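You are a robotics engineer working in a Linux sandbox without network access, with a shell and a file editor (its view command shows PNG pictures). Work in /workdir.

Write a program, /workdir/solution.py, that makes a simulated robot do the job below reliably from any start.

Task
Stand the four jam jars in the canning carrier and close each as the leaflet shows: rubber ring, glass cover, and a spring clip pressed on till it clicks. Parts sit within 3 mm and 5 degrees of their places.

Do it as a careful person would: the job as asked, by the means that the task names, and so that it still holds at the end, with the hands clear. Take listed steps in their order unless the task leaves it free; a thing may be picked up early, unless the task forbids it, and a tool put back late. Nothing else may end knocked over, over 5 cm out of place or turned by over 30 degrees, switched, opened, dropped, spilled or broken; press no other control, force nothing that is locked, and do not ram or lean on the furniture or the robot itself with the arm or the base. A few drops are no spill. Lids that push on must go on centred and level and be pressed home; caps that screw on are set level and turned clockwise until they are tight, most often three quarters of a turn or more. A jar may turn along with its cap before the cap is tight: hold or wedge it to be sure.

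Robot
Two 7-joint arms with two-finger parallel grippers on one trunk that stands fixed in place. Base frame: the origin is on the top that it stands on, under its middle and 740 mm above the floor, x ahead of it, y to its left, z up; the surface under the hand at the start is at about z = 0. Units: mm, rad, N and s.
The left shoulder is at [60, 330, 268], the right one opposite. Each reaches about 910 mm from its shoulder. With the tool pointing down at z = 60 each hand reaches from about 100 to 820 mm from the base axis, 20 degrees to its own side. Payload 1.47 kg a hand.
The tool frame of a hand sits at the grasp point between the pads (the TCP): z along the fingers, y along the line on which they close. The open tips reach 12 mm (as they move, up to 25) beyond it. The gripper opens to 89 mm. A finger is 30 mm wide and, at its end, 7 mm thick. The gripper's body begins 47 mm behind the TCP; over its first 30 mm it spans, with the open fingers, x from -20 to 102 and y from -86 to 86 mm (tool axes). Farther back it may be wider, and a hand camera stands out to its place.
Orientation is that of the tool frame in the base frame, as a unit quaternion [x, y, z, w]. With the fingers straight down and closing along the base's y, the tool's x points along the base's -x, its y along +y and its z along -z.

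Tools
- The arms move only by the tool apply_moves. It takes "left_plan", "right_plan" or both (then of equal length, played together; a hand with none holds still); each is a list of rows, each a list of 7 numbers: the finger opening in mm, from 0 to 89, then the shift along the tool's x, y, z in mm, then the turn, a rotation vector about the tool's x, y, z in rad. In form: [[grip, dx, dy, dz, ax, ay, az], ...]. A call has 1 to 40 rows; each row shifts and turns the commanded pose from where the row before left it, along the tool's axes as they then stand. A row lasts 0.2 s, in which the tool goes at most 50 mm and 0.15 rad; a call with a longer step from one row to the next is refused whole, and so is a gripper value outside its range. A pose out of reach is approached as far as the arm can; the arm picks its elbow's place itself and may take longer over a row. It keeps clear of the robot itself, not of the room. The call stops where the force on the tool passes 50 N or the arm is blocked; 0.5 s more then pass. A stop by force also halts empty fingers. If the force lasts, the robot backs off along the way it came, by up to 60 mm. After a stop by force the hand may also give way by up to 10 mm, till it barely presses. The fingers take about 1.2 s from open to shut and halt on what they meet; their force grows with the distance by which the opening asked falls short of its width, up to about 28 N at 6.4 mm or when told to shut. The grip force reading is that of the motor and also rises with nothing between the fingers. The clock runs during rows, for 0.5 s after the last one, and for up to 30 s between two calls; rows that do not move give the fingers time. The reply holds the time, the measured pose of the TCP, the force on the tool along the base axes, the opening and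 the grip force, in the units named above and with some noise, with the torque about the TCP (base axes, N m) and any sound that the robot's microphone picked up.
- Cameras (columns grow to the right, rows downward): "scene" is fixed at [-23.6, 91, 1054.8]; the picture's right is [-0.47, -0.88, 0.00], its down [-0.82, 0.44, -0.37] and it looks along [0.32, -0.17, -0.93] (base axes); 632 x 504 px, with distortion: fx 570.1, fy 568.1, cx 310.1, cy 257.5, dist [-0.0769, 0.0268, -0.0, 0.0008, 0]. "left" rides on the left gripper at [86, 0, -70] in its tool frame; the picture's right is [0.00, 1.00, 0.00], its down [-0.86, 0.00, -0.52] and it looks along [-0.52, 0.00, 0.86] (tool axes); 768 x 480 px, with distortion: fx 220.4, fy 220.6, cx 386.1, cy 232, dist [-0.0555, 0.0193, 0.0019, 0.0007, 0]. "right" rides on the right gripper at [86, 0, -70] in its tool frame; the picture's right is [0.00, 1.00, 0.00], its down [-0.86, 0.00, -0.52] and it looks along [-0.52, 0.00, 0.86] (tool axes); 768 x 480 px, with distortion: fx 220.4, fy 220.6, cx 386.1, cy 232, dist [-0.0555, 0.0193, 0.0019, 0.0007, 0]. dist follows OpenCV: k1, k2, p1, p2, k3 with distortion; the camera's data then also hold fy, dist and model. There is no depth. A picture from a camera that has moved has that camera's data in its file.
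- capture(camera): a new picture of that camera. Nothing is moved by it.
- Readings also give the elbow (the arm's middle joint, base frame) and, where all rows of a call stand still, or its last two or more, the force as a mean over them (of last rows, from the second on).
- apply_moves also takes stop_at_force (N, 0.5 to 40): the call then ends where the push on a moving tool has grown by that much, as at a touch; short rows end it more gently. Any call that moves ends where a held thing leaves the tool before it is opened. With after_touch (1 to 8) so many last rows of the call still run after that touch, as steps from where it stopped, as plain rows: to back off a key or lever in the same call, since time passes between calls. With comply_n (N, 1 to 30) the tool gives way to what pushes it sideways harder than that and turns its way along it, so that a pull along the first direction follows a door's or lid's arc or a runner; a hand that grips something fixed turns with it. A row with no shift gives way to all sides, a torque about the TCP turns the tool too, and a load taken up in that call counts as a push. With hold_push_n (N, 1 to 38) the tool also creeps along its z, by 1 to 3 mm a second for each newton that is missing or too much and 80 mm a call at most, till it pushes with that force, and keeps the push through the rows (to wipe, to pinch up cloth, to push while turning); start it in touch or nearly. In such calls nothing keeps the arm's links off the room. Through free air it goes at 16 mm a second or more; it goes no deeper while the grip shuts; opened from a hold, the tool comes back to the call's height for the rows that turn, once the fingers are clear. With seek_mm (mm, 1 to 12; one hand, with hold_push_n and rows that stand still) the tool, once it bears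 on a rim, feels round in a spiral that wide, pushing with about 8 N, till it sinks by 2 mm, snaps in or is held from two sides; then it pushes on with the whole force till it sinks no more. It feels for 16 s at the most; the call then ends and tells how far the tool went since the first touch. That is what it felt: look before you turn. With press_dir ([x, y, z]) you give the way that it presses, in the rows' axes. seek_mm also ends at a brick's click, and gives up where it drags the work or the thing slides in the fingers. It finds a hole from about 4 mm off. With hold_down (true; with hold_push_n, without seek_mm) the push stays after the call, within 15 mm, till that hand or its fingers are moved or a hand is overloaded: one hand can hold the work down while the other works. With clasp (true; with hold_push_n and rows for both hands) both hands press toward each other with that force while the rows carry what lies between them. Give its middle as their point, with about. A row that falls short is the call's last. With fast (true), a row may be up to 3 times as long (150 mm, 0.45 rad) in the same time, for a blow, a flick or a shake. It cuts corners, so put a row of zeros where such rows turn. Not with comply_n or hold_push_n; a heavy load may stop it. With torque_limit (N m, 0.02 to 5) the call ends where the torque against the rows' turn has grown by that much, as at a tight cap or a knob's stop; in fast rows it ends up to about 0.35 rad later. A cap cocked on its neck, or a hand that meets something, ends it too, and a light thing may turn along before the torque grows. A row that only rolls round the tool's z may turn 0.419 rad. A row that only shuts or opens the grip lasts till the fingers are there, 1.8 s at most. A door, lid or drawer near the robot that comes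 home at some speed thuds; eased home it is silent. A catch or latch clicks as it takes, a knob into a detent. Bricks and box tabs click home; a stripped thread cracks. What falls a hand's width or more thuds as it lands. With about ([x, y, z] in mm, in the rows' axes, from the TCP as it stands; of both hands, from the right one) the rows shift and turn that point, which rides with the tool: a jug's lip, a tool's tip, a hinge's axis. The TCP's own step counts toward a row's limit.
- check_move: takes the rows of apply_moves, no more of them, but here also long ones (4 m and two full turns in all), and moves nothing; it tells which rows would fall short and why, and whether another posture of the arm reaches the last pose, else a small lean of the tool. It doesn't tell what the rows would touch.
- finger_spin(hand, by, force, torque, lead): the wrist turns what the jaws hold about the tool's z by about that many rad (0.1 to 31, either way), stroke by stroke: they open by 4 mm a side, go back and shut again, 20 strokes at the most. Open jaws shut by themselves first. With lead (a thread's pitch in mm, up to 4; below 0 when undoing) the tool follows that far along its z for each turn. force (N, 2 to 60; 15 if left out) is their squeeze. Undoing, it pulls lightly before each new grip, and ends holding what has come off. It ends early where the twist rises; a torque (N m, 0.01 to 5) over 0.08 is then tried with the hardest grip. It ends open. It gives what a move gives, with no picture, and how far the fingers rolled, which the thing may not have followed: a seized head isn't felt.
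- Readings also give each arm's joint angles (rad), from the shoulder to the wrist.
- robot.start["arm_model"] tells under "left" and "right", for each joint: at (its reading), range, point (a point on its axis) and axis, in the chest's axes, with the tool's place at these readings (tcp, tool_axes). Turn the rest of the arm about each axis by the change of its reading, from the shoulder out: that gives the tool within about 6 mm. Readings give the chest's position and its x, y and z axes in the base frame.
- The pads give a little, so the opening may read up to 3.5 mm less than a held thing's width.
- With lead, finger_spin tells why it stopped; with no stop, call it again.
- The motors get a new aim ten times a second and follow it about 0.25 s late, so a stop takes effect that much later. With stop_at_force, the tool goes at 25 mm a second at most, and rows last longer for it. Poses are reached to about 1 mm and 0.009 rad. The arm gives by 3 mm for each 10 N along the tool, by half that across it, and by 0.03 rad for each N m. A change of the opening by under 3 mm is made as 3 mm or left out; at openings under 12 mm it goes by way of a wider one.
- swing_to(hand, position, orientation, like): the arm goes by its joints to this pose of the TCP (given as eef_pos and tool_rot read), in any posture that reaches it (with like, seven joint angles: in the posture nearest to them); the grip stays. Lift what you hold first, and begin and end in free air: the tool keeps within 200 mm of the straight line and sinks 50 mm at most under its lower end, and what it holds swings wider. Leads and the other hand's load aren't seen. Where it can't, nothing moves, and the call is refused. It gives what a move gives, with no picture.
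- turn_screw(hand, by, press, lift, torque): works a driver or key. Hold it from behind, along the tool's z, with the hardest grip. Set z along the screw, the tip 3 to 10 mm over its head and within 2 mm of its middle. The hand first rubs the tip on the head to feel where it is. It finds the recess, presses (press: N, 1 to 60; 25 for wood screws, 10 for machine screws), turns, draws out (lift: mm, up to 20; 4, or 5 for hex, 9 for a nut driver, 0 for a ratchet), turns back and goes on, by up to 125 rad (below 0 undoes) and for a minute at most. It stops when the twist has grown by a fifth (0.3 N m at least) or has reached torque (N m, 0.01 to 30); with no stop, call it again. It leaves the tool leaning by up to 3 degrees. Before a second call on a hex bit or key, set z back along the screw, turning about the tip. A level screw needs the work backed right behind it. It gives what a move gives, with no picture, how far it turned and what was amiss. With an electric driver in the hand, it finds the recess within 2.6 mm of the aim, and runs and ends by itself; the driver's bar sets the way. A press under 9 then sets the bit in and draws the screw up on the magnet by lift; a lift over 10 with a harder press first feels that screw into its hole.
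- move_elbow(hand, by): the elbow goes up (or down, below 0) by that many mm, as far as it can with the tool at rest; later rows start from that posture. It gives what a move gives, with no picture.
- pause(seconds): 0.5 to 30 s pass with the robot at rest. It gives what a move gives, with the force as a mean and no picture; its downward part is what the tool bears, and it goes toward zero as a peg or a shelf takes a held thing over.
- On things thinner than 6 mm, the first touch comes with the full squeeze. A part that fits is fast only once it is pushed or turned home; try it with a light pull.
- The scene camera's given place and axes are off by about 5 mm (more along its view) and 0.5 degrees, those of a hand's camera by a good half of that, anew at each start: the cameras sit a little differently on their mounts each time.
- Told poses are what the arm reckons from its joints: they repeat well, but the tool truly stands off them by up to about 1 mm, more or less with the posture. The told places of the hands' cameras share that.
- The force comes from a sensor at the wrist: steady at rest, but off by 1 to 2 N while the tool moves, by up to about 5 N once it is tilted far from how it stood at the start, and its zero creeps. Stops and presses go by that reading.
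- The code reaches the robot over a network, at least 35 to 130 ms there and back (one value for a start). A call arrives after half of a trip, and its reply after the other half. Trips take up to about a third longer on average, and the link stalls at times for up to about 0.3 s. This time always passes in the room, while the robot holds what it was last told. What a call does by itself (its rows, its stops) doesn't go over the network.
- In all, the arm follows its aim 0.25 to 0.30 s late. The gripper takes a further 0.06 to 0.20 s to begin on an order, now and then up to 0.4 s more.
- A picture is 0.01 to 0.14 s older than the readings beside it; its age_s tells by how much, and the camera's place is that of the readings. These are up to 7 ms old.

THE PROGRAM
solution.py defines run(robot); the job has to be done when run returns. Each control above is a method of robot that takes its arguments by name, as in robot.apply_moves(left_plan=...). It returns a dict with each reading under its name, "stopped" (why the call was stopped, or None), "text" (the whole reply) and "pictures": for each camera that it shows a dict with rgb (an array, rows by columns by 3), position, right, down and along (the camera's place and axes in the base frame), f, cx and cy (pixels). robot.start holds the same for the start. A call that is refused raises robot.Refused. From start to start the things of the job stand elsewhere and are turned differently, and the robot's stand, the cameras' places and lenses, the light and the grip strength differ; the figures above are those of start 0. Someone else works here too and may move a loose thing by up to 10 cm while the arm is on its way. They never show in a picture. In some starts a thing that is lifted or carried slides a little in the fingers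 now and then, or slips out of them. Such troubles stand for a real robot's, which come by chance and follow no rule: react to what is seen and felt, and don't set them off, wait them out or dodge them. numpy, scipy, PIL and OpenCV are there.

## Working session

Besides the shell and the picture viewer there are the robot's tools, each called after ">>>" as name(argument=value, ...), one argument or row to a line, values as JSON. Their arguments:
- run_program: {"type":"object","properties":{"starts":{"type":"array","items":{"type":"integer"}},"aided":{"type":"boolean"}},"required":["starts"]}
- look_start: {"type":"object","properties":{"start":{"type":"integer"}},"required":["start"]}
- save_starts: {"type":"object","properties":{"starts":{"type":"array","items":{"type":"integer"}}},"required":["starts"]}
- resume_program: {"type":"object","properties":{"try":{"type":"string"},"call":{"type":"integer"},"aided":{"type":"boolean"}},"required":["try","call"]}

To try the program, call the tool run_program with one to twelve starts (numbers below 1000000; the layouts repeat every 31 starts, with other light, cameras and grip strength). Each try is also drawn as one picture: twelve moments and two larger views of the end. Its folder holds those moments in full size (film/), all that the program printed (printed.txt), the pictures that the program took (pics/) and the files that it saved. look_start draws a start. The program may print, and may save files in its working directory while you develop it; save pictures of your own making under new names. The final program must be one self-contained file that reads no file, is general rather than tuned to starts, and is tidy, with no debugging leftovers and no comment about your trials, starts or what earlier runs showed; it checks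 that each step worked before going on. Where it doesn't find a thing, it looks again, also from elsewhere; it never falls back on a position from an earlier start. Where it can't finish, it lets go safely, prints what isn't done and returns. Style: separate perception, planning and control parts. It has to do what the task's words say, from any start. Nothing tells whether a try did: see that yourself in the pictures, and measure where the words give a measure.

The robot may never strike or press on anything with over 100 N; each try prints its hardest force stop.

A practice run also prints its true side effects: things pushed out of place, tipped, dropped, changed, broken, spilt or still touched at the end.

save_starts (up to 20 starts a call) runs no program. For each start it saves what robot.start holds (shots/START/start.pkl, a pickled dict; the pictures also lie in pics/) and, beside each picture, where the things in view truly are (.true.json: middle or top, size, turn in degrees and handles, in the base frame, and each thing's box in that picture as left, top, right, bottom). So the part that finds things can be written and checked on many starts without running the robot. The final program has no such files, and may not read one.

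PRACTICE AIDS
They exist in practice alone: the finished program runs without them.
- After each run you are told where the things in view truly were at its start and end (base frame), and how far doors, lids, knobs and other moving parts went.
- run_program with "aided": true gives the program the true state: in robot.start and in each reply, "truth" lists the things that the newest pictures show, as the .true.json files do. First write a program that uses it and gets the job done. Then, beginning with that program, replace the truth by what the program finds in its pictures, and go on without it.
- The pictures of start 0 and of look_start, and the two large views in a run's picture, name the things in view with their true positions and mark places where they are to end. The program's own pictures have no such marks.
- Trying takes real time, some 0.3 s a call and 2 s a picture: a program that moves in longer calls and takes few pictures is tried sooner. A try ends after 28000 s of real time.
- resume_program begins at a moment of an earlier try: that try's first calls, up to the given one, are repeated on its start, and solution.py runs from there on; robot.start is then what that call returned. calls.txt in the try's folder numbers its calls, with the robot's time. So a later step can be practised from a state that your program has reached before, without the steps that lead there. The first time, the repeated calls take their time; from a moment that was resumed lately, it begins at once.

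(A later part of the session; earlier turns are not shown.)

```bash
cd /workdir; cat src/e_planning.py
```

```text
# ======================================================================================
# Planning
# ======================================================================================

TRANSIT_MARGIN = 15


class World:
    """What is known to stand on the bench, and how far a ball is from it."""

    def __init__(self):
        self.room = None
        self.carrier = None
        self.rack = []
        self.loose = []
        self.stacks = [[] for _ in POCKETS]
        self.on_bench = []  # spots that are known to lie on the bench
        self.tab_turn = 90

    def missing(self, kind):
        """How many places in the carrier still lack a part of this kind."""
        return sum(len(stack) <= STEPS.index(kind) for stack in self.stacks)

    def step(self):
        """The kind of part whose turn it is, or None when all are in their places."""
        return next(filter(self.missing, STEPS), None)

    def unseen(self, kind):
        """How many parts of this kind are neither in the carrier nor known to lie on the bench."""
        return self.missing(kind) - sum(part.kind.name == kind.name for part in self.loose)

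    def remoteness(self, spots):
        """How far spots lie outside the part of the bench on which things have been seen."""
        sides = ConvexHull(self.on_bench).equations
        return np.maximum(0, (spots @ sides[:, :2].T + sides[:, 2]).max(-1))

    def after(self, step):
        """The world as it will be when the steps up to this one are done, without the loose parts."""
        later = copy.copy(self)
        later.loose, later.stacks = [], [[] for _ in POCKETS]
        for kind, stack in itertools.product(STEPS[:STEPS.index(step) + 1], later.stacks):
            stack.append(later.seat(stack, kind))
        return later

    def seat(self, stack, kind):
        """The place of a part: clips run from handle to handle, and all tabs point to one side of that."""
        pocket = self.carrier.pose @ shift(*POCKETS[[own is stack for own in self.stacks].index(True)])
        spot = (stack[-1].pose if stack else pocket)[:2, 3]
        if kind is not RING:  # a ring has to follow its jar; other parts do not let the play of those under them add up
            spot = (spot + pocket[:2, 3]) / 2
        return Thing(kind, shift(*spot, kind.seat) @ spin(heading(pocket) + self.tab_turn), stack=stack)

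    def open_places(self, kind):
        return [self.seat(stack, kind) for stack in self.stacks if len(stack) == STEPS.index(kind)]

    def work_for(self, kind):
        """The parts of this kind that are to be moved next, and the places that they may go to."""
        parts = [part for part in self.loose if part.kind.name == kind.name]
        for part in parts:
            if part.stack is not None:
                return [part], [self.seat(part.stack, kind)]
        seats = self.open_places(kind)
        # A ring whose tab points at the next jar goes on before that jar's own ring is in the fingers' way.
        inward = [seat for seat in seats if apart(seat.pose @ shift(-42), self.carrier.pose) < 60]
        return parts, inward if kind is RING and inward else seats

    def load(self):
        """Balls that wrap what stands in the carrier."""
        return np.vstack([NO_BALLS] + [placed_balls(part.pose, part.kind.bulk) for part in sum(self.stacks, [])])

    def move_carrier(self, pose):
        for part in sum(self.stacks, []):
            part.pose = pose @ inv(self.carrier.pose) @ part.pose
        self.carrier.pose = pose

    def things(self):
        return [self.carrier] * (self.carrier is not None) + self.rack + self.loose + sum(self.stacks, [])

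    def posts(self, without=()):
        posts = [np.zeros((0, 4))]
        for thing in self.things():
            if thing not in without:
                own = np.array(thing.kind.posts, float)
                placed = carry(thing.pose, own[:, [0, 1, 3]])
                posts.append(np.c_[placed[:, :2], own[:, 2], placed[:, 2]])
        return np.vstack(posts)

    def gaps(self, balls, without=()):
        """For each set of balls, its least distance from the things and the room."""
        gaps = np.full(balls.shape[:2], np.inf) if self.room is None else self.room.gaps(balls) - 5
        low = balls[..., 2] - balls[..., 3] < 150
        posts, near = self.posts(without), balls[low]
        if len(posts) and len(near):
            beside = np.hypot(near[:, :1] - posts[:, 0], near[:, 1:2] - posts[:, 1]) - posts[:, 2]
            above = near[:, 2:3] - posts[:, 3]
            distance = np.where((beside > 0) & (above > 0), np.hypot(beside, above), np.maximum(beside, above))
            gaps[low] = np.minimum(gaps[low], distance.min(1) - near[:, 3])
        return gaps.min(1)


def load_balls(kind, hold):
    """The balls of a held part, if any, in the tool's frame."""
    return NO_BALLS if kind is None else placed_balls(inv(hold), kind.bulk)


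@dataclass
class Visit:
    """The hand stops over a thing or a place and goes straight down to it."""
    target: Thing
    pose: np.ndarray  # the part's pose, turned as the hand needs it
    hover: np.ndarray
    posture: np.ndarray
    cost: float


@dataclass
class Move:
    hand: str
    grip: Grip
    pick: Visit
    place: Visit
    cost: float


def cheapest(options):
    return min((option for option in options if option is not None), key=lambda option: option.cost, default=None)


def shortest_path(nodes, is_free):
    """The numbers of the nodes on the shortest way from the first to the second, or None."""
    queue, done = [(0.0, 0.0, [0])], set()
    while queue:
        _, length, path = heapq.heappop(queue)
        if path[-1] in done or (len(path) > 1 and not is_free(*path[-2:])):
            continue
        if path[-1] == 1:
            return path
        done.add(path[-1])
        lengths = length + 0.3 + np.linalg.norm(nodes - nodes[path[-1]], axis=1)
        for node in set(range(len(nodes))) - done:
            estimate = lengths[node] + np.linalg.norm(nodes[node] - nodes[1])
            heapq.heappush(queue, (estimate, lengths[node], path + [node]))
    return None


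class Planner:
    """Chooses hands, grips and ways. One arm works at a time while the other is parked."""

    def __init__(self, start, world):
        self.world = world
        self.chains = {hand: Chain(start, hand) for hand in HANDS}
        self.keep_out = np.vstack([chain.keep_out() for chain in self.chains.values()])
        self.shunned = []
        self.pinched = []  # the widths of the makeshift grips that have been tried
        self.working = None
        self.parking, self.resting = {}, {}
        for hand, chain in self.chains.items():
            # Turned inward, a parked arm takes its shoulder's motor out of the other hand's way.
            inward = -55 * np.sign(chain.shoulder[1])
            pose = shift(*chain.shoulder[:2], 590) @ spin(inward) @ shift(220) @ spin(-inward) @ DOWNWARD
            self.parking[hand] = pose, chain.solve(pose[None])[0][0]
            self.rest(hand, np.array(start[f"{hand}_joint angles"]))
            world.on_bench.append(chain.shoulder[:2])
        world.room = Fence(np.vstack(list(self.resting.values())))

    def rest(self, hand, posture):
        """Notes how an arm stands while the other one works."""
        chain = self.chains[hand]
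        tool, points, axes = chain.forward(posture[None])
        self.resting[hand] = np.vstack([chain.link_balls(points, axes)[0], chain.column_balls(),
                                        placed_balls(tool[0], hand_balls(80))])

    def robot_balls(self, hand, posture, tool, opening):
        """The balls of the whole robot while this hand works."""
        chain = self.chains[hand]
        return np.vstack([chain.link_balls(*chain.forward(posture[None])[1:])[0], chain.column_balls(),
                          placed_balls(tool, hand_balls(opening)), self.resting[other(hand)], POLE])

    def leeway(self, hand, postures, opening):
        """For each posture, how much nearer to the columns the arm, which reckons with a slim hand, would go."""
        chain = self.chains[hand]
        tool, points, axes = chain.forward(postures)
        return np.minimum(ball_gaps(placed_balls(tool, hand_balls(opening) * [1, 1, 1, 0.6]), self.keep_out),
                          ball_gaps(chain.link_balls(points, axes)[:, 7:], chain.column_balls()) - 17)

    def gaps(self, hand, postures, opening, load=NO_BALLS, without=(), on_bench=False):
        """For each posture, the least distance of arm, hand and load from anything else."""
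        chain, balls = self.chains[hand], np.vstack([hand_balls(opening), load])
        tool, points, axes = chain.forward(postures)
        own, links = placed_balls(tool, balls), chain.link_balls(points, axes)
        body = np.concatenate([own, links], 1)
        over_bench = own[..., 2] - own[..., 3] + np.where(on_bench & (balls[:, 3] < 10), TRANSIT_MARGIN, 0)
        return np.min([self.world.gaps(body, without), over_bench.min(1), self.leeway(hand, postures, opening),
                       ball_gaps(body, np.vstack([POLE, self.resting[other(hand)]])) - 5,
                       ball_gaps(own, chain.column_balls()), ball_gaps(own, links[:, :4])], 0)

    def shun(self, hand, pose):
        """Rules out a pose that has not worked out, and those near it."""
        self.shunned.append((hand, pose))

    def effort(self, hand, poses, postures, gaps, opening):
        effort = (np.abs(postures) @ [0, 0, 1.5, 0, 0.5, 0, 0.3] + 4 * np.maximum(0, 1 - postures[:, 3])
                  + 3 * np.maximum(0, np.abs(postures[:, 6]) - 2.6)
                  + np.maximum(0, 25 - gaps) / 8 + np.maximum(0, 4 - gaps)
                  + np.maximum(0, 28 - self.leeway(hand, postures, opening)) / 3)
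        for pose in (pose for shunning, pose in self.shunned if shunning == hand):
            unlike = np.abs(poses - pose)
            effort[(unlike[:, :3, :3].max((1, 2)) < 0.2) & (unlike[:, :3, 3].max(1) < 25)] = np.inf
        return effort

    def viewpoint(self, hand, poses, opening):
        """One of the poses that the hand can go to, the earlier the better, and its posture; or None."""
        postures, good = self.chains[hand].solve(poses)
        gaps = self.gaps(hand, postures, opening)
        effort = np.where(good & (gaps > TRANSIT_MARGIN), self.effort(hand, poses, postures, gaps, opening), np.inf)
        best = (effort + np.arange(len(poses))).argmin()
        return (poses[best], postures[best]) if np.isfinite(effort[best]) else None

    def vantages(self, hand, spot, height, turn):
        """Poses for a look at a spot from near by; the turn counts from the way that the arm points."""
        shoulder = self.chains[hand].shoulder[:2]
        distance, bearing = np.linalg.norm(spot - shoulder), np.degrees(np.arctan2(*(spot - shoulder)[::-1]))
        return np.array([shift(*shoulder, height) @ spin(bearing) @ shift(out) @ spin(turn + more)
                         @ shift(-45) @ DOWNWARD for more in (0, -0.3 * turn) for out in
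                         np.clip(distance, 330, 640) - np.sign(distance - 400) * np.array([0, 50, 100, 150])])

    def hand_for(self, spot):
        """The hand that can best have a look at a spot."""
        return min(HANDS, key=lambda hand: abs(np.linalg.norm(spot - self.chains[hand].shoulder[:2]) - 430)
                   + 100 * (hand != self.working))

    def is_free(self, part):
        """Whether a loose part could really stand where one seems to be."""
        ball = np.array([[[*part.middle, part.pose[2, 3] + 8, 1]]])
        body = np.vstack([POLE] + [chain.column_balls() for chain in self.chains.values()])
        reach = min(np.linalg.norm(part.middle - chain.shoulder[:2]) for chain in self.chains.values())
        return reach < 860 and self.world.gaps(ball)[0] > 3 and ball_gaps(ball, body)[0] > 20

    def visits(self, hand, targets, grip, hold):
        """For each target, the best way for this hand to get there with this grip, or None."""
        visits = [None] * len(targets)
        for index, target in enumerate(targets):
            kind, chain = target.kind, self.chains[hand]
            poses = np.array([target.pose @ spin(turn) for turn in kind.turns])
            contacts = poses @ hold
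            hovers = shift(z=kind.hover) @ contacts
            wrists = contacts[:, :3, 3] - WRIST_BEHIND * contacts[:, :3, 2]
            near = ((np.linalg.norm(wrists - chain.shoulder, axis=1) < 730)
                    & (carry(contacts, grip.corners)[..., 2].min(1) > -0.5))
            if not near.any():
                continue
            low, good = chain.solve(contacts)
            good &= near
            if not good.any():
                continue
            poses, hovers, low = poses[good], hovers[good], low[good]
            high, good = chain.solve(hovers, low)
            without = [target] + [part for part in self.world.things() if part.stack is not None
                                  and apart(part.pose, target.pose) < 20]
            stages = [(low, grip.width), (low, grip.opening), ((low + high) / 2, grip.opening)]
            if kind is RING and target.stack is not None and target not in self.world.loose:
                leaning, reached = chain.solve(poses @ dipped(0, 0) @ hold, low)
                good &= reached
                stages.append((leaning, grip.width))
            low_gaps = np.min([self.gaps(hand, *stage, without=without, on_bench=True) for stage in stages], 0)
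            high_gaps = self.gaps(hand, high, grip.opening, load_balls(kind, hold), without)
            good &= (low_gaps > -grip.overlap) & (high_gaps > 3) & (np.abs(high - low).max(1) < 1.2)
            effort = self.effort(hand, hovers, high, np.minimum(low_gaps, high_gaps), grip.opening)
            effort[~good] = np.inf
            best = effort.argmin()
            if np.isfinite(effort[best]):
                visits[index] = Visit(target, poses[best], hovers[best], high[best], effort[best] + target.cost)
        return visits

    def moves(self, things, places, righting=False):
        """For each thing, the best move that takes it to one of the places, or None."""
        best = [None] * len(things)
        if not things or not places:
            return best
        for grip in (RIGHTING_GRIPS if righting else GRIPS)[things[0].kind]:
            for hand in HANDS if grip.final or places[0].stack is None else ():
                wanted = [index for index, move in enumerate(best) if move is None or move.cost > grip.cost + 2]
                picks = self.visits(hand, [things[index] for index in wanted], grip, grip.hold)
                if not any(picks):
                    continue
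                place = cheapest(self.visits(hand, places, grip, grip.let_go @ grip.hold))
                for index, pick in zip(wanted, picks):
                    if pick and place:
                        cost = grip.cost + pick.cost + place.cost + (hand != self.working)
                        best[index] = cheapest([best[index], Move(hand, grip, pick, place, cost)])
        return best

    def free_spots(self, count=12):
        """Bare places on the bench, spread over the part that the arms reach best."""
        spots = np.array([(x, y) for x in range(160, 680, 15) for y in range(-660, 661, 15)], float)
        balls = np.c_[spots, np.zeros((len(spots), 2))][:, None]
        room = np.minimum(self.world.gaps(balls), 100 - 3 * self.world.remoteness(spots))
        reach = [np.abs(np.hypot(*(spots - chain.shoulder[:2]).T) - 450) for chain in self.chains.values()]
        merit = np.where(room > 55, room - 0.25 * np.min(reach, 0) - 0.05 * np.max(reach, 0), -np.inf)
        chosen = []
        while len(chosen) < count and np.isfinite(merit.max()):
            chosen.append(spots[merit.argmax()])
            merit[np.hypot(*(spots - chosen[-1]).T) < 90] = -np.inf
        return chosen

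    def bench_places(self, kind):
        turns = (0,) if kind.turns == ANY_TURN else range(0, 360 // len(kind.turns), 30)
        return [Thing(kind, shift(*spot) @ spin(turn)) for spot in self.free_spots() for turn in turns]

    def stopovers(self, kind, places, righting=False):
        """Places on the bench from which a part could be taken on to one of the given places."""
        stops = self.bench_places(kind)
        onward = self.moves(stops, places, righting)
        return [replace(stop, cost=move.cost) for stop, move in zip(stops, onward) if move]

    def way_back(self, move):
        """Where to put down the part of a move that cannot be finished: where it was, if that was on the bench."""
        part = move.pick.target
        places = [] if part.stack is None else self.bench_places(part.kind)
        return cheapest(self.visits(move.hand, places, move.grip, move.grip.hold)) or replace(move.pick, pose=part.pose)

    def next_move(self, things, places):
        """The next move that brings one of the things to one of the places, or nearer to it."""
        def those(kind):
            return [thing for thing in things if thing.kind is kind]

        kind, righting = places[0].kind, False
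        move = cheapest(self.moves(those(kind), places))
        while things and not move:
            places = self.stopovers(kind, places, righting)
            move = (cheapest(self.moves(those(kind), places))
                    or cheapest(self.moves(those(RIGHTED_FROM.get(kind)), places, righting=True)))
            things = [thing for thing in things if thing.kind is not kind]
            kind, righting = RIGHTED_FROM.get(kind), True
        return move

    def early_move(self):
        """A move that takes a part out into the open before the filled carrier stands in the hands' way; or None."""
        for step, part in itertools.product(STEPS[1:], self.world.loose):
            if part.kind.name == step.name:
                later = copy.copy(self)
                later.world = self.world.after(step)
                if not any(later.visits(hand, [part], grip, grip.hold)[0]
                           for grip in GRIPS[part.kind] for hand in HANDS):
                    move = cheapest(self.moves([part], self.bench_places(part.kind)))
                    if move:
                        return move
        return None

    def pinches(self, part):
        """The grips on a part that lies any way round in which the fingers touch nothing else, the best first."""
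        ways, costs = map(np.array, zip(*[
            (pitch(turn) @ roll(lean) @ spin(twist) @ shift(across, 0, depth),
             abs(across) / 6 + (10 - depth) / 2 + (abs(lean) + abs(twist)) / 6)
            for turn, across, depth in itertools.product(range(0, 360, 15), (0, -10, 10), (2, 6, 10))
            for lean, twist in itertools.product((0, -9, 9), repeat=2)]))
        found = []
        for width, frame in ((width, frame) for width, frames in PINCHES[part.kind].items() for frame in frames):
            opening, holds = max(width + 10, 16), frame @ ways @ shift(z=-tip_reach(width))
            x, y, z = np.moveaxis(carry(inv(holds), WIRES[part.kind]), -1, 0)
            back = tip_reach(width) + 2 - z
            in_the_way = ((np.abs(x) < FINGER_HALF_WIDTH + 2) & (back > 0)
                          & (np.abs(y) > width / 2 + 4) & (np.abs(y) < opening / 2 + 9 + 0.4 * back))
            options = np.flatnonzero(((part.pose @ holds)[:, 2, 2] < -0.5) & ~in_the_way.any(1))
            room = np.full(len(options), np.inf)
            for retreat in (0, 36, 12, 24):
                balls = placed_balls(part.pose @ holds[options] @ shift(z=-retreat), hand_balls(opening))
                room = np.min([room, self.world.gaps(balls, [part]) + 2, (balls[..., 2] - balls[..., 3]).min(1)], 0)
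                options, room = options[room > 0], room[room > 0]
            lean = 1 + (part.pose @ holds[options])[:, 2, 2]
            totals = (costs[options] + np.maximum(0, 8 - room) + 6 * lean
                      + 2 * (width < 6) + 2 * self.pinched.count(width))
            found += [Grip(holds[option] @ spin(side), width, opening, cost, overlap=3)
                      for side in (0, 180) for option, cost in zip(options, totals)]
        return sorted(found, key=lambda grip: grip.cost)

    def rescue(self, part):
        """A move that takes a part that lies any way round to the open bench, to be let go at a slant; or None."""
        lifted = replace(part, kind=replace(part.kind, turns=(0,), hover=max(50, 140 - part.pose[2, 3])))
        places, flat = self.bench_places(part.kind), 0 if part.kind is CLIP else 2  # the axis that is to end upright
        slants = [shift(z=55) @ DOWNWARD @ tip(angle) for tip in (roll, pitch) for angle in (-35, 0, 35)]
        for grip in self.pinches(part)[:150]:
            slants.sort(key=lambda tool: -abs((tool @ inv(grip.hold))[2, flat]))
            for hand in sorted(HANDS, key=lambda hand: hand != self.working):
                pick = self.visits(hand, [lifted], grip, grip.hold)[0]
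                for slant in slants if pick else ():
                    place = cheapest(self.visits(hand, places, grip, slant))
                    if place:
                        return Move(hand, grip, pick, place, grip.cost)
        return None

    def choose_tab_turn(self):
        """Either side of the carrier will do for the tabs; takes the one that the hands reach best."""
        def effort(turn):
            self.world.tab_turn = turn
            seats = [self.world.seat(stack, RING) for stack in self.world.stacks]
            moves = [cheapest(self.moves(rings, [seat])) for seat in seats]
            visits = [cheapest(self.visits(hand, [seat], grip, grip.hold)[0]
                               for hand in HANDS for grip in GRIPS[RING] if grip.final)
                      for seat in seats]
            return sum(move.cost if move else 25 + visit.cost if visit else 200 for move, visit in zip(moves, visits))

        rings = [thing for thing in self.world.loose if thing.kind is RING]
        self.world.tab_turn = min((90, 270), key=effort)

    def vias(self, hand, start, goal, upright):
        """Two lots of postures that a way may lead through: over its ends, and scattered along it."""
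        chain = self.chains[hand]
        ends = chain.forward(np.array([start, goal]))[0]
        outward = ends[:, :2, 3] - chain.shoulder[:2]
        inward = outward * (380 / np.linalg.norm(outward, axis=1, keepdims=True) - 1)
        over = [(shift(*(share * way), rise) @ pose, posture) for pose, posture, way in zip(ends, (start, goal), inward)
                for share in (0, 0.5, 1) for rise in (0, 35, 80, 150, 250) if share or rise]
        yield chain.solve(*map(np.array, zip(*over)))
        seeds, dice = np.linspace(start, goal, 60), np.random.default_rng(0)
        poses = chain.forward(seeds)[0]
        poses[:, :2, 3] += dice.normal(0, 70, (len(seeds), 2))
        poses[:, 2, 3] = ends[:, 2, 3].min() + dice.uniform(0, 220, len(seeds))
        if upright is not None:
            levelling = Rotation.from_rotvec(np.cross(poses[:, :3, :3] @ upright, (0, 0, 1)))
            poses[:, :3, :3] = levelling.as_matrix() @ poses[:, :3, :3]
        yield chain.solve(poses, seeds)

    def route(self, hand, start, goal, opening, kind=None, hold=None):
        """Postures from the start to the goal between which the arm can swing freely, or None. A jar stays upright."""
        chain, nodes = self.chains[hand], np.array([start, goal])
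        gaps = functools.partial(self.gaps, hand, opening=opening, load=load_balls(kind, hold))
        upright = hold[2, :3] if kind is JAR else None
        ends, end_gaps = chain.forward(nodes)[0], gaps(nodes)

        @functools.cache
        def is_free(first, second):
            a, b = nodes[first], nodes[second]
            postures = np.linspace(a, b, int(np.max(np.abs(b - a) / [.04, .04, .05, .05, .06, .06, .15])) + 3)
            tool = chain.forward(postures)[0]
            from_ends = np.linalg.norm(tool[:, None, :3, 3] - ends[:, :3, 3], axis=2)
            needed = np.minimum(TRANSIT_MARGIN, (end_gaps - 1 + 0.1 * from_ends).min(1))
            return ((upright is None or (tool[:, 2, :3] @ upright > 0.93).all())
                    and all((gaps(postures[part]) >= needed[part]).all() for part in (slice(2, None, 6), slice(None))))

        for postures, good in self.vias(hand, start, goal, upright):
            nodes = np.vstack([nodes, postures[good & (gaps(postures) > TRANSIT_MARGIN)]])
            path = shortest_path(nodes * [1, 1, 1, 1, 0.5, 0.5, 0.3], is_free)
            if path:
                return nodes[path]
        return None

    def can_carry(self, move):
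        """Whether there is a way from the one end of a move to the other; if not, both are shunned."""
        pick, place, grip = move.pick, move.place, move.grip
        if self.route(move.hand, pick.posture, place.posture, grip.width, pick.target.kind, grip.hold) is not None:
            return True
        self.shun(move.hand, pick.hover)
        self.shun(move.hand, place.hover)
        return False
```

```bash
cd /workdir; cat src/b_body.py src/c_parts.py
```

```text
# ======================================================================================
# The robot's body: kinematics and shape
# ======================================================================================

HANDS = ("left", "right")
FINGER_HALF_WIDTH = 15
WRIST_BEHIND = 247
# The camera pole between the arms, as balls (x, y, z, radius): clamp, plate and rod.
POLE = np.array([(x, y, 22, 22) for x, y, _ in circle(29, 0, 10)] + [(0, 0, 55, 40), (-85, 0, 95, 35)]
                + [(x, y, 89, 14) for x in range(-58, 63, 20) for y in (-12, 12)]
                + [(-5 - 0.22 * min(z - 100, 650), 0, z, 26) for z in range(110, 1000, 30)], float)


def other(hand):
    return HANDS[1 - HANDS.index(hand)]


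def tip_reach(opening):
    """How far the fingertips stand beyond the TCP; they swing forward as they shut."""
    return np.sqrt(55 ** 2 - (opening / 2 - 8.9) ** 2) - 29.8


def hand_balls(opening):
    """Balls (x, y, z, radius) in the tool's frame that fill fingers, gripper and camera."""
    finger = [(12, 3.5, 3.5, 3.5), (11, 4.5, 11, 4.5), (10, 5.5, 21, 5.5), (8, 8, 34, 8),
              (3, 16, 48, 13), (0, 25, 62, 16), (0, 27, 78, 17)]
    balls = [(x, side * (opening / 2 + out), tip_reach(opening) - back, radius)
             for side in (-1, 1) for half, out, back, radius in finger for x in sorted({-half, 0, half})]
    body = [(0, -25, -78, 30), (0, 25, -78, 30), (0, -18, -115, 38), (0, 18, -115, 38), (0, 0, -160, 44),
            (0, 0, -200, 48), (0, 0, -245, 52), (-40, 0, -85, 18)]
    camera = [(94, -10, -74, 15), (94, 10, -74, 15), (77, -10, -84, 15), (77, 10, -84, 15), (55, 0, -105, 20)]
    return np.array(balls + body + camera)


class Chain:
    """Kinematics of one arm; every method works on many postures at once."""

    def __init__(self, start, hand):
        model, chest = start["arm_model"][hand], np.array(start["chest position"])
        self.rest, self.limits = np.array(model["at"]), np.array(model["range"])
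        self.points = np.array(model["point"]) + chest
        self.axes = np.array(model["axis"]) / np.linalg.norm(model["axis"], axis=1)[:, None]
        self.tool = rigid(model["tcp"] + chest, Rotation.from_matrix(np.transpose(model["tool_axes"])))
        self.shoulder = self.points[0]
        self.sense = np.sign(self.axes[0, 2])

    def forward(self, postures):
        """The tool's poses, and a point on each joint's axis and the axis itself."""
        pose = np.tile(np.eye(4), (len(postures), 1, 1))
        points, axes = [], []
        for joint, (point, axis) in enumerate(zip(self.points, self.axes)):
            points.append(pose[:, :3, :3] @ point + pose[:, :3, 3])
            axes.append(pose[:, :3, :3] @ axis)
            step = np.tile(np.eye(4), (len(postures), 1, 1))
            step[:, :3, :3] = Rotation.from_rotvec(np.outer(postures[:, joint] - self.rest[joint], axis)).as_matrix()
            step[:, :3, 3] = point - step[:, :3, :3] @ point
            pose = pose @ step
        return pose @ self.tool, np.stack(points, 1), np.stack(axes, 1)

    def seeds(self, poses):
        """Elbow-up postures that point at the poses."""
        wrist = poses[:, :2, 3] - WRIST_BEHIND * poses[:, :2, 2] - self.shoulder[:2]
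        postures = np.tile([0, 0.2, 0, 2.0, 0, np.pi - 2.2, 0], (len(poses), 1))
        postures[:, 0] = self.sense * np.arctan2(wrist[:, 1], wrist[:, 0])
        rest = np.swapaxes(self.forward(postures)[0], 1, 2) @ poses
        postures[:, 6] = self.sense * np.arctan2(rest[:, 1, 0] - rest[:, 0, 1], rest[:, 0, 0] + rest[:, 1, 1])
        return postures

    def solve(self, poses, seeds=None):
        """Postures near the seeds that reach the poses, and which of them do so well inside the limits."""
        postures = self.seeds(poses) if seeds is None else seeds.copy()
        mobility = np.array([1, 1, 0.1, 1, 0.6, 1, 1])
        searching = np.arange(len(poses))
        for _ in range(40):
            tool, points, axes = self.forward(postures[searching])
            goal = poses[searching]
            twist = Rotation.from_matrix(goal[:, :3, :3] @ np.swapaxes(tool[:, :3, :3], 1, 2)).as_rotvec()
            error = np.c_[goal[:, :3, 3] - tool[:, :3, 3], 200 * twist]
            jacobian = np.concatenate([np.cross(axes, tool[:, None, :3, 3] - points), 200 * axes], 2)
            weighted = jacobian * mobility[:, None]
            damped = np.swapaxes(jacobian, 1, 2) @ weighted + 25 * np.eye(6)
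            step = (weighted @ np.linalg.solve(damped, error[..., None]))[..., 0]
            postures[searching] += step * 0.4 / np.maximum(np.abs(step).max(1, keepdims=True), 0.4)
            postures[:, 3] = np.clip(postures[:, 3], 0.65, self.limits[3, 1] - 0.07)
            searching = searching[np.abs(error).max(1) > 0.2]
            if not len(searching):
                break
        postures = (postures + np.pi) % (2 * np.pi) - np.pi
        good = ((postures > self.limits[:, 0] + 0.06) & (postures < self.limits[:, 1] - 0.06)).all(1)
        good[searching] = False
        return postures, good

    def link_balls(self, points, axes):
        """Balls that fill the upper arm and the forearm, whose motors sit to one side of the joints."""
        shoulder, bend, elbow, wrist = (points[:, joint] for joint in (0, 2, 3, 4))
        aside = axes * self.sense
        upper, fore = bend - shoulder, wrist - elbow
        centres = ([shoulder + t * upper + out * aside[:, 1] for t, out in ((0, 72), (0.3, 76), (0.45, 15), (0.65, 0))]
                   + [(shoulder + 0.7 * upper + elbow) / 2, elbow, elbow - 58 * aside[:, 3]]
                   + [wrist - back * aside[:, 4] for back in (0, 60, 120, 180)]
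                   + [elbow + 0.25 * fore - 55 * aside[:, 3], wrist - 220 * aside[:, 4] - 15 * aside[:, 3]]
                   + [wrist - back * aside[:, 4] - 45 * aside[:, 5] for back in (0, 70)])
        return np.concatenate([np.stack(centres, 1), np.full((len(points), len(centres), 1), 57)], 2)

    def column_balls(self):
        """Balls that fill the column under the shoulder."""
        x, y, top = self.shoulder
        return np.array([[x, y, z, 54] for z in np.arange(20, top - 40, 20)] + [[x, y, 0, 66], [x, y, top, 62]])

    def keep_out(self):
        """Balls round the column that the robot lets no hand into."""
        x, y, top = self.shoulder
        return np.array([[x, y, z, np.interp(z, (60, 120, 240, top), (83, 73, 72, 66))]
                         for z in np.arange(20, top, 15)])

# ======================================================================================
# The parts: sizes, and the ways to hold them
# ======================================================================================

@dataclass(eq=False)
class Kind:
    name: str
    posts: list  # upright cylinders (x, y, radius, top) that fill the part
    turns: tuple  # spins that leave it looking the same
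    bulk: np.ndarray = None  # balls (x, y, z, radius) that wrap it while it is carried
    seat: float = 0  # height of its frame when it is in its place
    rim: float = 0  # how far over its place it would catch on what it goes into or on to
    home: float = 0  # how far over its place it may come to rest if it has not caught there
    hover: float = 0  # how far over it, or over its place, the hand stops to look

    @property
    def top(self):
        return max(post[3] for post in self.posts)


@dataclass(eq=False)
class Thing:
    kind: Kind
    pose: np.ndarray
    cost: float = 0.0  # for a place that a part may be put: the effort left from there
    stack: list = None  # for a part or a place in the carrier: the parts that sit well in that pocket
    examined: bool = False  # whether it has been looked at from several sides where it now is

    @property
    def middle(self):
        return carry(self.pose, [(-18 * (self.kind is LYING_CLIP), 0, 0)])[0, :2]


@dataclass(eq=False)
class Grip:
    hold: np.ndarray  # the tool in the part's frame
    width: float
    opening: float
    cost: float
    final: bool = True  # whether the part can be put in its place with it
    beyond: float = 4  # how far past its expected height the part may be lowered to find the bench
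    overlap: float = 1  # how far the balls of the hand may reach into those of other things
    let_go: np.ndarray = field(default_factory=shift)  # the held part as it is let go, in the frame that it then takes

    @property
    def corners(self):
        """The outer corners of the fingertips in the tool's frame."""
        return [(x, y, tip_reach(self.width)) for x in (-FINGER_HALF_WIDTH, FINGER_HALF_WIDTH)
                for y in (-self.opening / 2 - 5, self.opening / 2 + 5)]

    @property
    def floor(self):
        """The height of the fingers' lowest corner in the part's frame."""
        return carry(self.hold, self.corners)[:, 2].min()


POCKETS = [(x, y) for x in (42.7, -42.7) for y in (42.7, -42.7)]  # the carrier's handles lie on its x axis
POCKET_RADIUS, POCKET_RIM = 31, 25
RACK_TOP = 15
ANY_TURN = tuple(range(0, 360, 15))
CLIP_HALF = [(30.5, 0), (27.8, 3.5), (29.2, 6), (29.2, 26.3), (11, 26.3), (8.5, 35.5), (0, 36.5)]
CLIP_PROFILE = np.array([(0, y, z) for y, z in CLIP_HALF] + [(0, -y, z) for y, z in CLIP_HALF[-2::-1]])
JAR_LAID = shift(-37.5, 0, 27) @ pitch(90)  # the jar's frame in that of a lying jar, whose mouth points to +x
CLIP_LAID = shift(z=7) @ pitch(-90)  # the clip's frame in that of a lying clip, whose hump points to -x
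CLIP_UPTURNED = shift(z=37) @ pitch(180)  # and in that of a clip that rests on its hump

CARRIER = Kind("carrier", [(0, 0, 98, 5)] + [(x, y, POCKET_RADIUS + 1.5, POCKET_RIM) for x, y in POCKETS]
               + [(x, y, 7, 65) for x in (-99, 99) for y in range(-20, 21, 8)], (0, 180),
               bulk=np.vstack([balls_at(circle(72, 5, 24), 27), [(0, 0, 5, 50), (99, 0, 45, 30), (-99, 0, 45, 30)]]))
RACK = Kind("rack", [(x, y, 4, RACK_TOP) for x in (-11, 11) for y in range(-42, 43, 7)]
            + [(x, y, 16, 5) for x in (-30, 0, 30) for y in (-30, 0, 30)], (0,))  # as much as lies under one ring
JAR = Kind("jar", [(0, 0, 27, 68), (0, 0, 20.5, 75)], ANY_TURN, seat=5, rim=20, home=5, hover=105,
           bulk=np.vstack([balls_at(circle(18, 6, 8), 9), balls_at([(0, 0, 25), (0, 0, 42), (0, 0, 58)], 27)]))
LYING_JAR = Kind("jar", [(x, y, 15, 54) for x in (-24, 0, 24) for y in (-13, 13)], (0,), hover=90,
                 bulk=placed_balls(JAR_LAID, JAR.bulk))
RING = Kind("ring", [(0, 0, 27.3, 3), (-31, 0, 5, 3)], (0,), seat=73, rim=7, home=3, hover=55,
            bulk=balls_at(circle(24.3, 1.5, 30), 3.5))  # its tab points to -x
COVER = Kind("cover", [(0, 0, 27.5, 12)], ANY_TURN, seat=76, rim=4, home=1.5, hover=60,
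             bulk=np.vstack([balls_at(circle(21, 6, 12), 8), [(0, 0, 10, 15)]]))
UPTURNED_COVER = replace(COVER, seat=0)
CLIP = Kind("clip", [(0, y, 8, 37 if abs(y) < 10 else 28) for y in (-23, -14, -4, 4, 14, 23)], (0, 180),
            seat=63, rim=25, home=12, hover=75, bulk=balls_at(along(CLIP_PROFILE, 9)[0], 7))  # its legs are at +y, -y
LYING_CLIP = Kind("clip", [(x, y, 5, 14) for x, y, _ in carry(CLIP_LAID, along(CLIP_PROFILE, 9)[0])], (0,),
                  hover=65, bulk=placed_balls(CLIP_LAID, CLIP.bulk))
UPTURNED_CLIP = Kind("clip", [(0, y, 8, 37 if abs(y) > 20 else 11) for y in (-24, -12, 0, 12, 24)], (0, 180),
                     hover=70, bulk=placed_balls(CLIP_UPTURNED, CLIP.bulk))
STEPS = (JAR, RING, COVER, CLIP)
AS_IT_STANDS = {LYING_CLIP: CLIP_LAID, UPTURNED_CLIP: CLIP_UPTURNED}
RIGHTED_FROM = {JAR: LYING_JAR, COVER: UPTURNED_COVER, CLIP: LYING_CLIP, LYING_CLIP: UPTURNED_CLIP}


def dipped(lead, height, dip=14):
    """A ring over its place, its far side so far ahead of that and so high, and its tab raised."""
    return shift(27.3 + lead, 0, height) @ pitch(dip) @ shift(-27.3)


def make_grip(point, tilt, width, opening, depth=None, floor=None, across=0.0, yaw=0.0, cost=0.0, **more):
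    """Pads on both sides of a point, either a given depth past it or down to a given height.

    With a tilt above zero the hand leans away from its camera.
    """
    if depth is None:
        angle = np.radians(tilt)
        depth = (point[2] - floor - FINGER_HALF_WIDTH * abs(np.sin(angle)) - across * np.sin(angle)) / np.cos(angle)
    hold = shift(*point) @ spin(yaw) @ DOWNWARD @ pitch(tilt) @ shift(-across, 0, depth - tip_reach(width))
    return Grip(hold, width, opening, cost, **more)


def low_grip(point, tilt, width, opening, floor, **more):
    """A grip on a flat part, which a leaning finger meets with its lower corner."""
    return make_grip(point, tilt, width, opening, floor=floor, across=np.clip(-tilt / 3, -9, 9), **more)


def flipping_grip():
    """Turned on to its edge and a little farther, and let go there, an upturned cover falls over the right way up."""
    tipped = pitch(110) @ shift(z=-6)
    rim = carry(tipped, circle(27.5, 12))
    foot = rim[rim[:, 2].argmin()]
    return low_grip((0, 0, 10), 65, 55, 72, 2.5, beyond=0, let_go=shift(-27.5, 0, 3) @ shift(*-foot) @ tipped)


def wall_grip(angle):
    """A leaning grip on the wall of a ring, to fetch one that lies too far out to be taken by its tab."""
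    wall = carry(spin(angle), [(0, 24.3, 1.5)])[0]
    return make_grip(wall, 30, 6, 22, floor=0, across=-12, yaw=angle, cost=8, final=False, beyond=2)


TILTS = (0, 15, -15, 30, -30, 45)
GRIPS = {
    JAR: [make_grip((0, 0, 66), tilt, 54, 78, depth=24, cost=abs(tilt) / 8 + 3 * (tilt < 0))
          for tilt in TILTS],
    RING: [make_grip((-29.2, 0, 3), tilt, 10, 20, floor=floor, across=FINGER_HALF_WIDTH, cost=cost, beyond=0)
           for tilt, floor, cost in ((0, -3, 0), (-8, -3.5, 0), (-18, -3.5, 3), (10, -7.5, 3), (-32, -3.5, 6),
                                     (0, 0, 7), (-8, 0, 7), (-20, 0, 9))]
    + [wall_grip(angle) for angle in range(135, 406, 45)],
    COVER: [low_grip((0, 0, 10), tilt, 55, 72, 2.5, cost=abs(tilt) / 6) for tilt in TILTS],
    CLIP: [make_grip((0, 0, 32), 0, 21.6, 32, floor=28.3, beyond=-1)],
    LYING_CLIP: sorted([low_grip((-15, 0, 10), tilt, 61, 76, 2, yaw=yaw, cost=abs(tilt) / 10)
                        for tilt in TILTS for yaw in (0, 180)]
                       + [low_grip((-31.7, 0, 10), tilt, 10.5, 26, 2, yaw=yaw, cost=2 + abs(tilt) / 10)
                          for tilt in TILTS for yaw in (90, 270)]
                       + [low_grip((-9, y, 10), tilt, 3, 22, 2, yaw=yaw, cost=8 + abs(tilt) / 10)
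                          for y in (-29.2, 29.2) for tilt in (0, 20) for yaw in (0, 180)], key=lambda grip: grip.cost),
}
GRIPS[LYING_JAR] = [make_grip((0, 0, 27), tilt, 54, 78, depth=12, yaw=yaw, cost=abs(tilt) / 8)
                    for tilt in TILTS for yaw in (0, 180)]
GRIPS[UPTURNED_COVER] = GRIPS[COVER]
GRIPS[UPTURNED_CLIP] = [low_grip((0, 0, 30), tilt, 61, 76, 18, cost=abs(tilt) / 10) for tilt in TILTS]
RIGHTING_GRIPS = {
    # Taken by its middle with the hand leaning over its mouth, a lying jar can be stood up.
    LYING_JAR: [make_grip((3, 0, 27), tilt, 54, 78, depth=12, yaw=180 * (tilt > 0), cost=cost, let_go=inv(JAR_LAID))
                for tilt, cost in ((55, 0), (-30, 0), (45, 1), (-20, 2))],
    # Taken by its legs with the hand leaning over its hump, a lying clip can be turned on to its feet.
    LYING_CLIP: [make_grip((-21, 0, 1.5), tilt, 61, 76, depth=0, across=-FINGER_HALF_WIDTH, cost=cost,
                           let_go=inv(CLIP_LAID)) for tilt, cost in ((55, 0), (62, 1))],
    # Tipped well over and let go, an upturned clip falls on its side.
    UPTURNED_CLIP: [low_grip((0, 0, 30), tilt, 61, 76, 20, yaw=180, cost=abs(tilt) / 10, beyond=0,
                             let_go=shift(-36, 0, 1) @ pitch(50) @ shift(-7)) for tilt in (0, -15, -30, 15)],
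    UPTURNED_COVER: [flipping_grip()],
}

# Where a part that lies any way round can be pinched: the width there, and frames whose y is the line of closing.
ROUND_ABOUT = [spin(turn) for turn in range(0, 360, 20)]
PINCHES = {
    RING: {3: [turn @ shift(24.3, 0, 1.5) @ roll(90) for turn in ROUND_ABOUT],
           6: [turn @ shift(0, 24.3, 1.5) for turn in ROUND_ABOUT]},
    COVER: {12: [turn @ shift(25, 0, 6) @ roll(90) for turn in ROUND_ABOUT],
            55: [turn @ shift(z=6) for turn in ROUND_ABOUT[:9]]},
    CLIP: {3: [shift(0, y, z) for y in (-29.2, 29.2) for z in (8, 18)]
           + [shift(0, y, 26.3) @ roll(90) for y in (-20, 20)],
           14: [shift(*point) @ spin(90) for point in along(CLIP_PROFILE, 10)[0]],
           10.5: [shift(z=31.7) @ roll(90)], 21.6: [shift(z=32), shift(z=35.5)], 61: [shift(z=10), shift(z=20)]},
}
```

```bash
cd /workdir; sed -n 2490,2580p runs/040_start300/log.txt | cut -c1-220
```

```text
1427 apply r [185.7, -149.7, 590.0] F [0.8, -0.4, 0.5] w 88.0 0.2 t 1930.7 2840   
1428 apply l [185.8, 149.9, 590.3] F [0.8, 0.3, -0.3] w 88.0 0.2 t 1931.7 2841   
1429 swing l [380.2, 89.8, 330.5] F [0.7, 0.4, -0.5] w 88.0 0.0 t 1936.4 2844 dq 0.05 q [0.689, -0.265, -0.038, 2.021, -0.01, 1.389, -2.578]  
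1430 apply l [380.1, 89.7, 330.5] F [0.7, 0.4, -0.5] w 88.0 0.0 t 1937.4 2844   
1431 capture left work
1432 swing l [379.7, 290.8, 329.9] F [0.5, 0.2, 0.3] w 88.0 0.0 t 1938.9 2846 dq 0.02 q [0.103, -0.536, 0.012, 2.244, 0.01, 1.431, -2.503]  
1433 apply l [379.9, 290.2, 330.0] F [0.9, 0.4, -0.1] w 88.0 0.0 t 1939.9 2847   
1434 capture left work
1435 swing l [379.8, 289.9, 329.6] F [0.6, 0.4, -0.3] w 88.0 0.0 t 1942.0 2849 dq 0.02 q [0.106, -0.532, 0.012, 2.243, 0.009, 1.431, -1.452]  
1436 apply l [379.8, 290.0, 329.7] F [0.6, 0.3, -0.3] w 88.0 0.1 t 1942.9 2850   
1437 capture left work
1438 swing l [339.8, 299.7, 330.0] F [0.7, 0.4, -0.3] w 88.0 0.1 t 1944.9 2852 dq 0.01 q [0.112, -0.677, -0.002, 2.335, -0.002, 1.484, -0.501]  
1439 apply l [340.1, 299.6, 330.2] F [0.7, 0.4, -0.2] w 88.0 0.0 t 1945.8 2853   
1440 capture left work
1441 swing l [410.3, 190.2, 330.5] F [0.8, 0.6, -0.3] w 88.0 0.0 t 1948.0 2855 dq 0.02 q [0.363, -0.347, 0.012, 2.096, 0.005, 1.391, 0.641]  
1442 apply l [410.0, 190.6, 330.4] F [0.7, 0.5, -0.3] w 88.0 0.0 t 1949.0 2856   
1443 capture left work
1444 swing l [359.5, 59.8, 330.1] F [0.6, 0.3, -0.2] w 88.0 0.0 t 1950.6 2857 dq 0.03 q [0.705, -0.257, 0.028, 2.016, 0.002, 1.382, 1.253]  
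1445 apply l [359.5, 59.8, 330.0] F [0.7, 0.4, 0.0] w 88.0 0.0 t 1951.6 2858   
1446 capture left work
STOCK True [('clip', 147, 34, 0, -112)] carrier [270.91, -3.34] -18.54 leaflet [608.48, -64.91]
NOMOVE [('clip', [147.0, 34.0])]
RESCUE left w 10.5 lean 0.0 cost 7.1 cpu 2.26
1447 apply l [359.6, 59.8, 330.0] F [0.7, 0.4, 0.0] w 20.4 0.1 t 1973.2 2895   
1448 swing l [151.7, 46.7, 163.0] F [0.8, 0.5, -0.1] w 20.4 0.0 t 1978.0 2898 dq 0.01 q [1.264, -0.525, -0.005, 2.723, -0.003, 0.941, -2.269]  
1449 apply l [151.9, 46.7, 163.1] F [0.7, 0.5, -0.1] w 20.4 0.1 t 1979.0 2899   
1450 apply l [152.8, 46.5, 198.8] F [0.8, 0.4, -0.3] w 20.4 0.1 t 1981.1 2900   
      aim [0.4, 0.1, 0.7] 0.31
1451 apply l [152.5, 46.6, 66.3] F [1.4, 0.2, -0.3] w 20.4 0.0 t 1987.1 2904   
      aim [0.1, 0.2, 1.2] 0.21
1452 apply l [152.7, 46.4, 31.0] F [0.8, 0.5, 0.2] w 20.4 0.0 t 1989.1 2905   
      aim [0.3, 0.0, 0.9] 0.21
1453 apply l [152.6, 46.5, 30.9] F [0.7, 0.4, 0.2] w 11.5 28.0 t 1990.6 2906   
GRASP True 11.5
1454 apply l [150.9, 48.5, 71.8] F [-0.3, 1.2, -1.1] w 11.5 27.8 t 1993.4 2912  STOP stopped in row 11 (left hand): the force on the tool changed by as much as was asked; the commanded pose now lies on the 
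1455 apply l [150.8, 48.4, 71.9] F [0.7, 0.4, -0.2] w 20.8 0.1 t 1995.0 2915   
1456 apply l [150.8, 48.4, 71.9] F [0.6, 0.4, -0.1] w 20.8 0.1 t 1995.8 2915   
      aim [-0.1, -0.1, 0.1] 0.0
1457 apply l [151.3, 49.1, 107.5] F [0.9, 0.2, -0.2] w 20.8 0.1 t 1996.8 2916   
      aim [-0.0, 1.0, 0.7] 0.18
1458 apply l [151.4, 49.1, 151.0] F [1.0, 0.6, 0.0] w 20.8 0.0 t 1997.9 2917   
      aim [0.1, 1.0, 1.0] 0.11
1459 apply l [151.5, 48.9, 150.8] F [0.6, 0.6, -0.2] w 87.6 0.0 t 1999.7 2918   
1460 swing l [380.4, 90.1, 330.9] F [0.9, 0.6, -0.1] w 87.6 0.1 t 2001.3 2919 dq 0.00 q [0.646, -0.267, -0.002, 2.025, -0.002, 1.384, -2.587]  
1461 apply l [379.6, 90.3, 330.2] F [0.9, 0.3, -0.2] w 87.6 0.1 t 2002.3 2920   
1462 capture left work
1463 swing l [379.9, 289.1, 329.8] F [0.8, 0.5, -0.4] w 87.6 0.1 t 2004.6 2922 dq 0.02 q [0.106, -0.532, 0.017, 2.241, 0.007, 1.433, -2.496]  
1464 apply l [380.0, 290.5, 329.8] F [0.6, 0.7, -0.2] w 87.6 0.2 t 2006.3 2923   
1465 capture left work
1466 swing l [380.0, 290.0, 329.6] F [0.8, 0.2, -0.1] w 87.6 0.1 t 2008.4 2925 dq 0.02 q [0.105, -0.531, 0.014, 2.241, 0.007, 1.433, -1.454]  
1467 apply l [380.0, 290.0, 329.6] F [0.9, 0.2, -0.1] w 87.6 0.0 t 2009.4 2926   
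1468 capture left work
1469 swing l [339.5, 300.4, 329.7] F [1.0, 0.5, -0.2] w 87.6 0.1 t 2011.3 2928 dq 0.01 q [0.108, -0.679, -0.002, 2.337, -0.002, 1.482, -0.499]  
1470 apply l [339.9, 300.1, 330.2] F [0.8, 0.5, -0.1] w 87.6 0.0 t 2012.4 2928   
1471 capture left work
1472 swing l [410.2, 190.0, 330.2] F [0.7, 0.4, 0.2] w 87.6 0.1 t 2014.5 2931 dq 0.01 q [0.368, -0.347, 0.009, 2.096, 0.003, 1.391, 0.637]  
1473 apply l [409.9, 190.3, 330.1] F [0.8, 0.4, 0.0] w 87.6 0.1 t 2015.5 2931   
1474 capture left work
1475 swing l [359.9, 59.1, 329.7] F [0.7, 0.6, -0.3] w 87.6 0.2 t 2017.1 2933 dq 0.01 q [0.744, -0.255, -0.009, 2.014, -0.002, 1.381, 1.262]  
1476 apply l [360.1, 59.6, 329.5] F [0.8, 0.6, -0.3] w 87.6 0.0 t 2018.1 2934   
1477 capture left work
1478 swing l [185.3, 149.8, 590.2] F [0.8, 0.2, -0.2] w 87.6 0.1 t 2020.0 2936 dq 0.07 q [0.887, -0.421, 0.035, 1.293, 0.021, 2.26, 0.93]  
1479 apply l [185.8, 149.7, 589.9] F [0.9, 0.4, -0.4] w 87.6 0.0 t 2021.0 2937   
1480 apply r [185.7, -149.7, 590.0] F [0.6, -0.2, 0.5] w 88.0 0.0 t 2021.9 2938   
1481 swing r [380.0, -90.1, 329.9] F [0.4, -0.5, 0.8] w 88.0 0.1 t 2026.7 2941 dq 0.01 q [0.656, -0.265, -0.01, 2.023, -0.003, 1.388, -2.583]  
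1482 apply r [380.1, -90.1, 330.2] F [0.4, -0.5, 0.8] w 88.0 0.0 t 2027.6 2941   
1483 capture right work
1484 swing r [380.0, -290.6, 330.1] F [0.9, -0.7, 0.7] w 88.0 0.1 t 2029.2 2943 dq 0.02 q [0.105, -0.531, 0.01, 2.239, 0.01, 1.435, -2.505]  
1485 apply r [379.9, -290.1, 330.1] F [0.8, -0.4, 0.8] w 88.0 0.0 t 2030.2 2944   
1486 capture right work
1487 swing r [380.5, -290.3, 329.8] F [0.2, -0.3, 0.7] w 88.0 0.1 t 2032.2 2946 dq 0.01 q [0.112, -0.529, 0.009, 2.239, 0.003, 1.433, -1.447]  
1488 apply r [380.5, -290.3, 329.8] F [0.2, -0.3, 0.7] w 88.0 0.2 t 2033.2 2947   
1489 capture right work
1490 swing r [339.8, -300.1, 330.3] F [0.7, -0.5, 0.8] w 88.0 0.2 t 2035.2 2949 dq 0.01 q [0.112, -0.677, -0.002, 2.335, -0.003, 1.482, -0.499]  
1491 apply r [339.8, -300.1, 330.3] F [0.7, -0.4, 0.8] w 88.0 0.0 t 2036.1 2950   
1492 capture right work
1493 swing r [410.0, -189.9, 330.2] F [0.4, -0.7, 0.3] w 88.0 0.0 t 2038.3 2953 dq 0.02 q [0.36, -0.342, 0.019, 2.091, 0.005, 1.396, 0.635]  
1494 apply r [409.9, -189.8, 329.8] F [0.6, -0.3, 0.7] w 88.0 0.0 t 2039.3 2953   
1495 capture right work
1496 swing r [360.0, -59.5, 330.5] F [0.3, -0.4, 0.6] w 88.0 0.1 t 2041.1 2955 dq 0.01 q [0.724, -0.258, 0.009, 2.016, 0.0, 1.379, 1.257]  
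1497 apply r [360.1, -60.0, 330.4] F [0.3, -0.4, 0.6] w 88.0 0.1 t 2042.0 2956   
1498 capture right work
STOCK True [('clip', 149, 29, 0, -126)] carrier [270.91, -3.34] -18.54 leaflet [608.48, -64.91]
NOMOVE [('clip', [149.0, 29.0])]
RESCUE right w 3 lean 0.0 cost 9.49 cpu 2.45
1499 apply r [360.2, -60.0, 330.3] F [0.4, -0.4, 0.6] w 16.1 0.1 t 2065.9 3022   
1500 swing r [119.0, 37.7, 162.4] F [0.3, 0.1, 0.9] w 16.1 0.0 t 2067.6 3024 dq 0.04 q [1.37, -0.237, 0.042, 2.491, 0.01, 0.892, 0.457]  
1501 apply r [119.6, 37.5, 162.7] F [0.4, 0.1, 0.8] w 16.1 0.1 t 2068.6 3024   
1502 apply r [119.7, 38.2, 198.1] F [0.7, -0.1, 0.6] w 16.1 0.1 t 2070.7 3026   
      aim [0.4, 0.3, 0.4] 0.06
1503 apply r [119.1, 37.6, 65.2] F [0.6, -0.3, 1.0] w 16.1 0.1 t 2076.7 3030   
```

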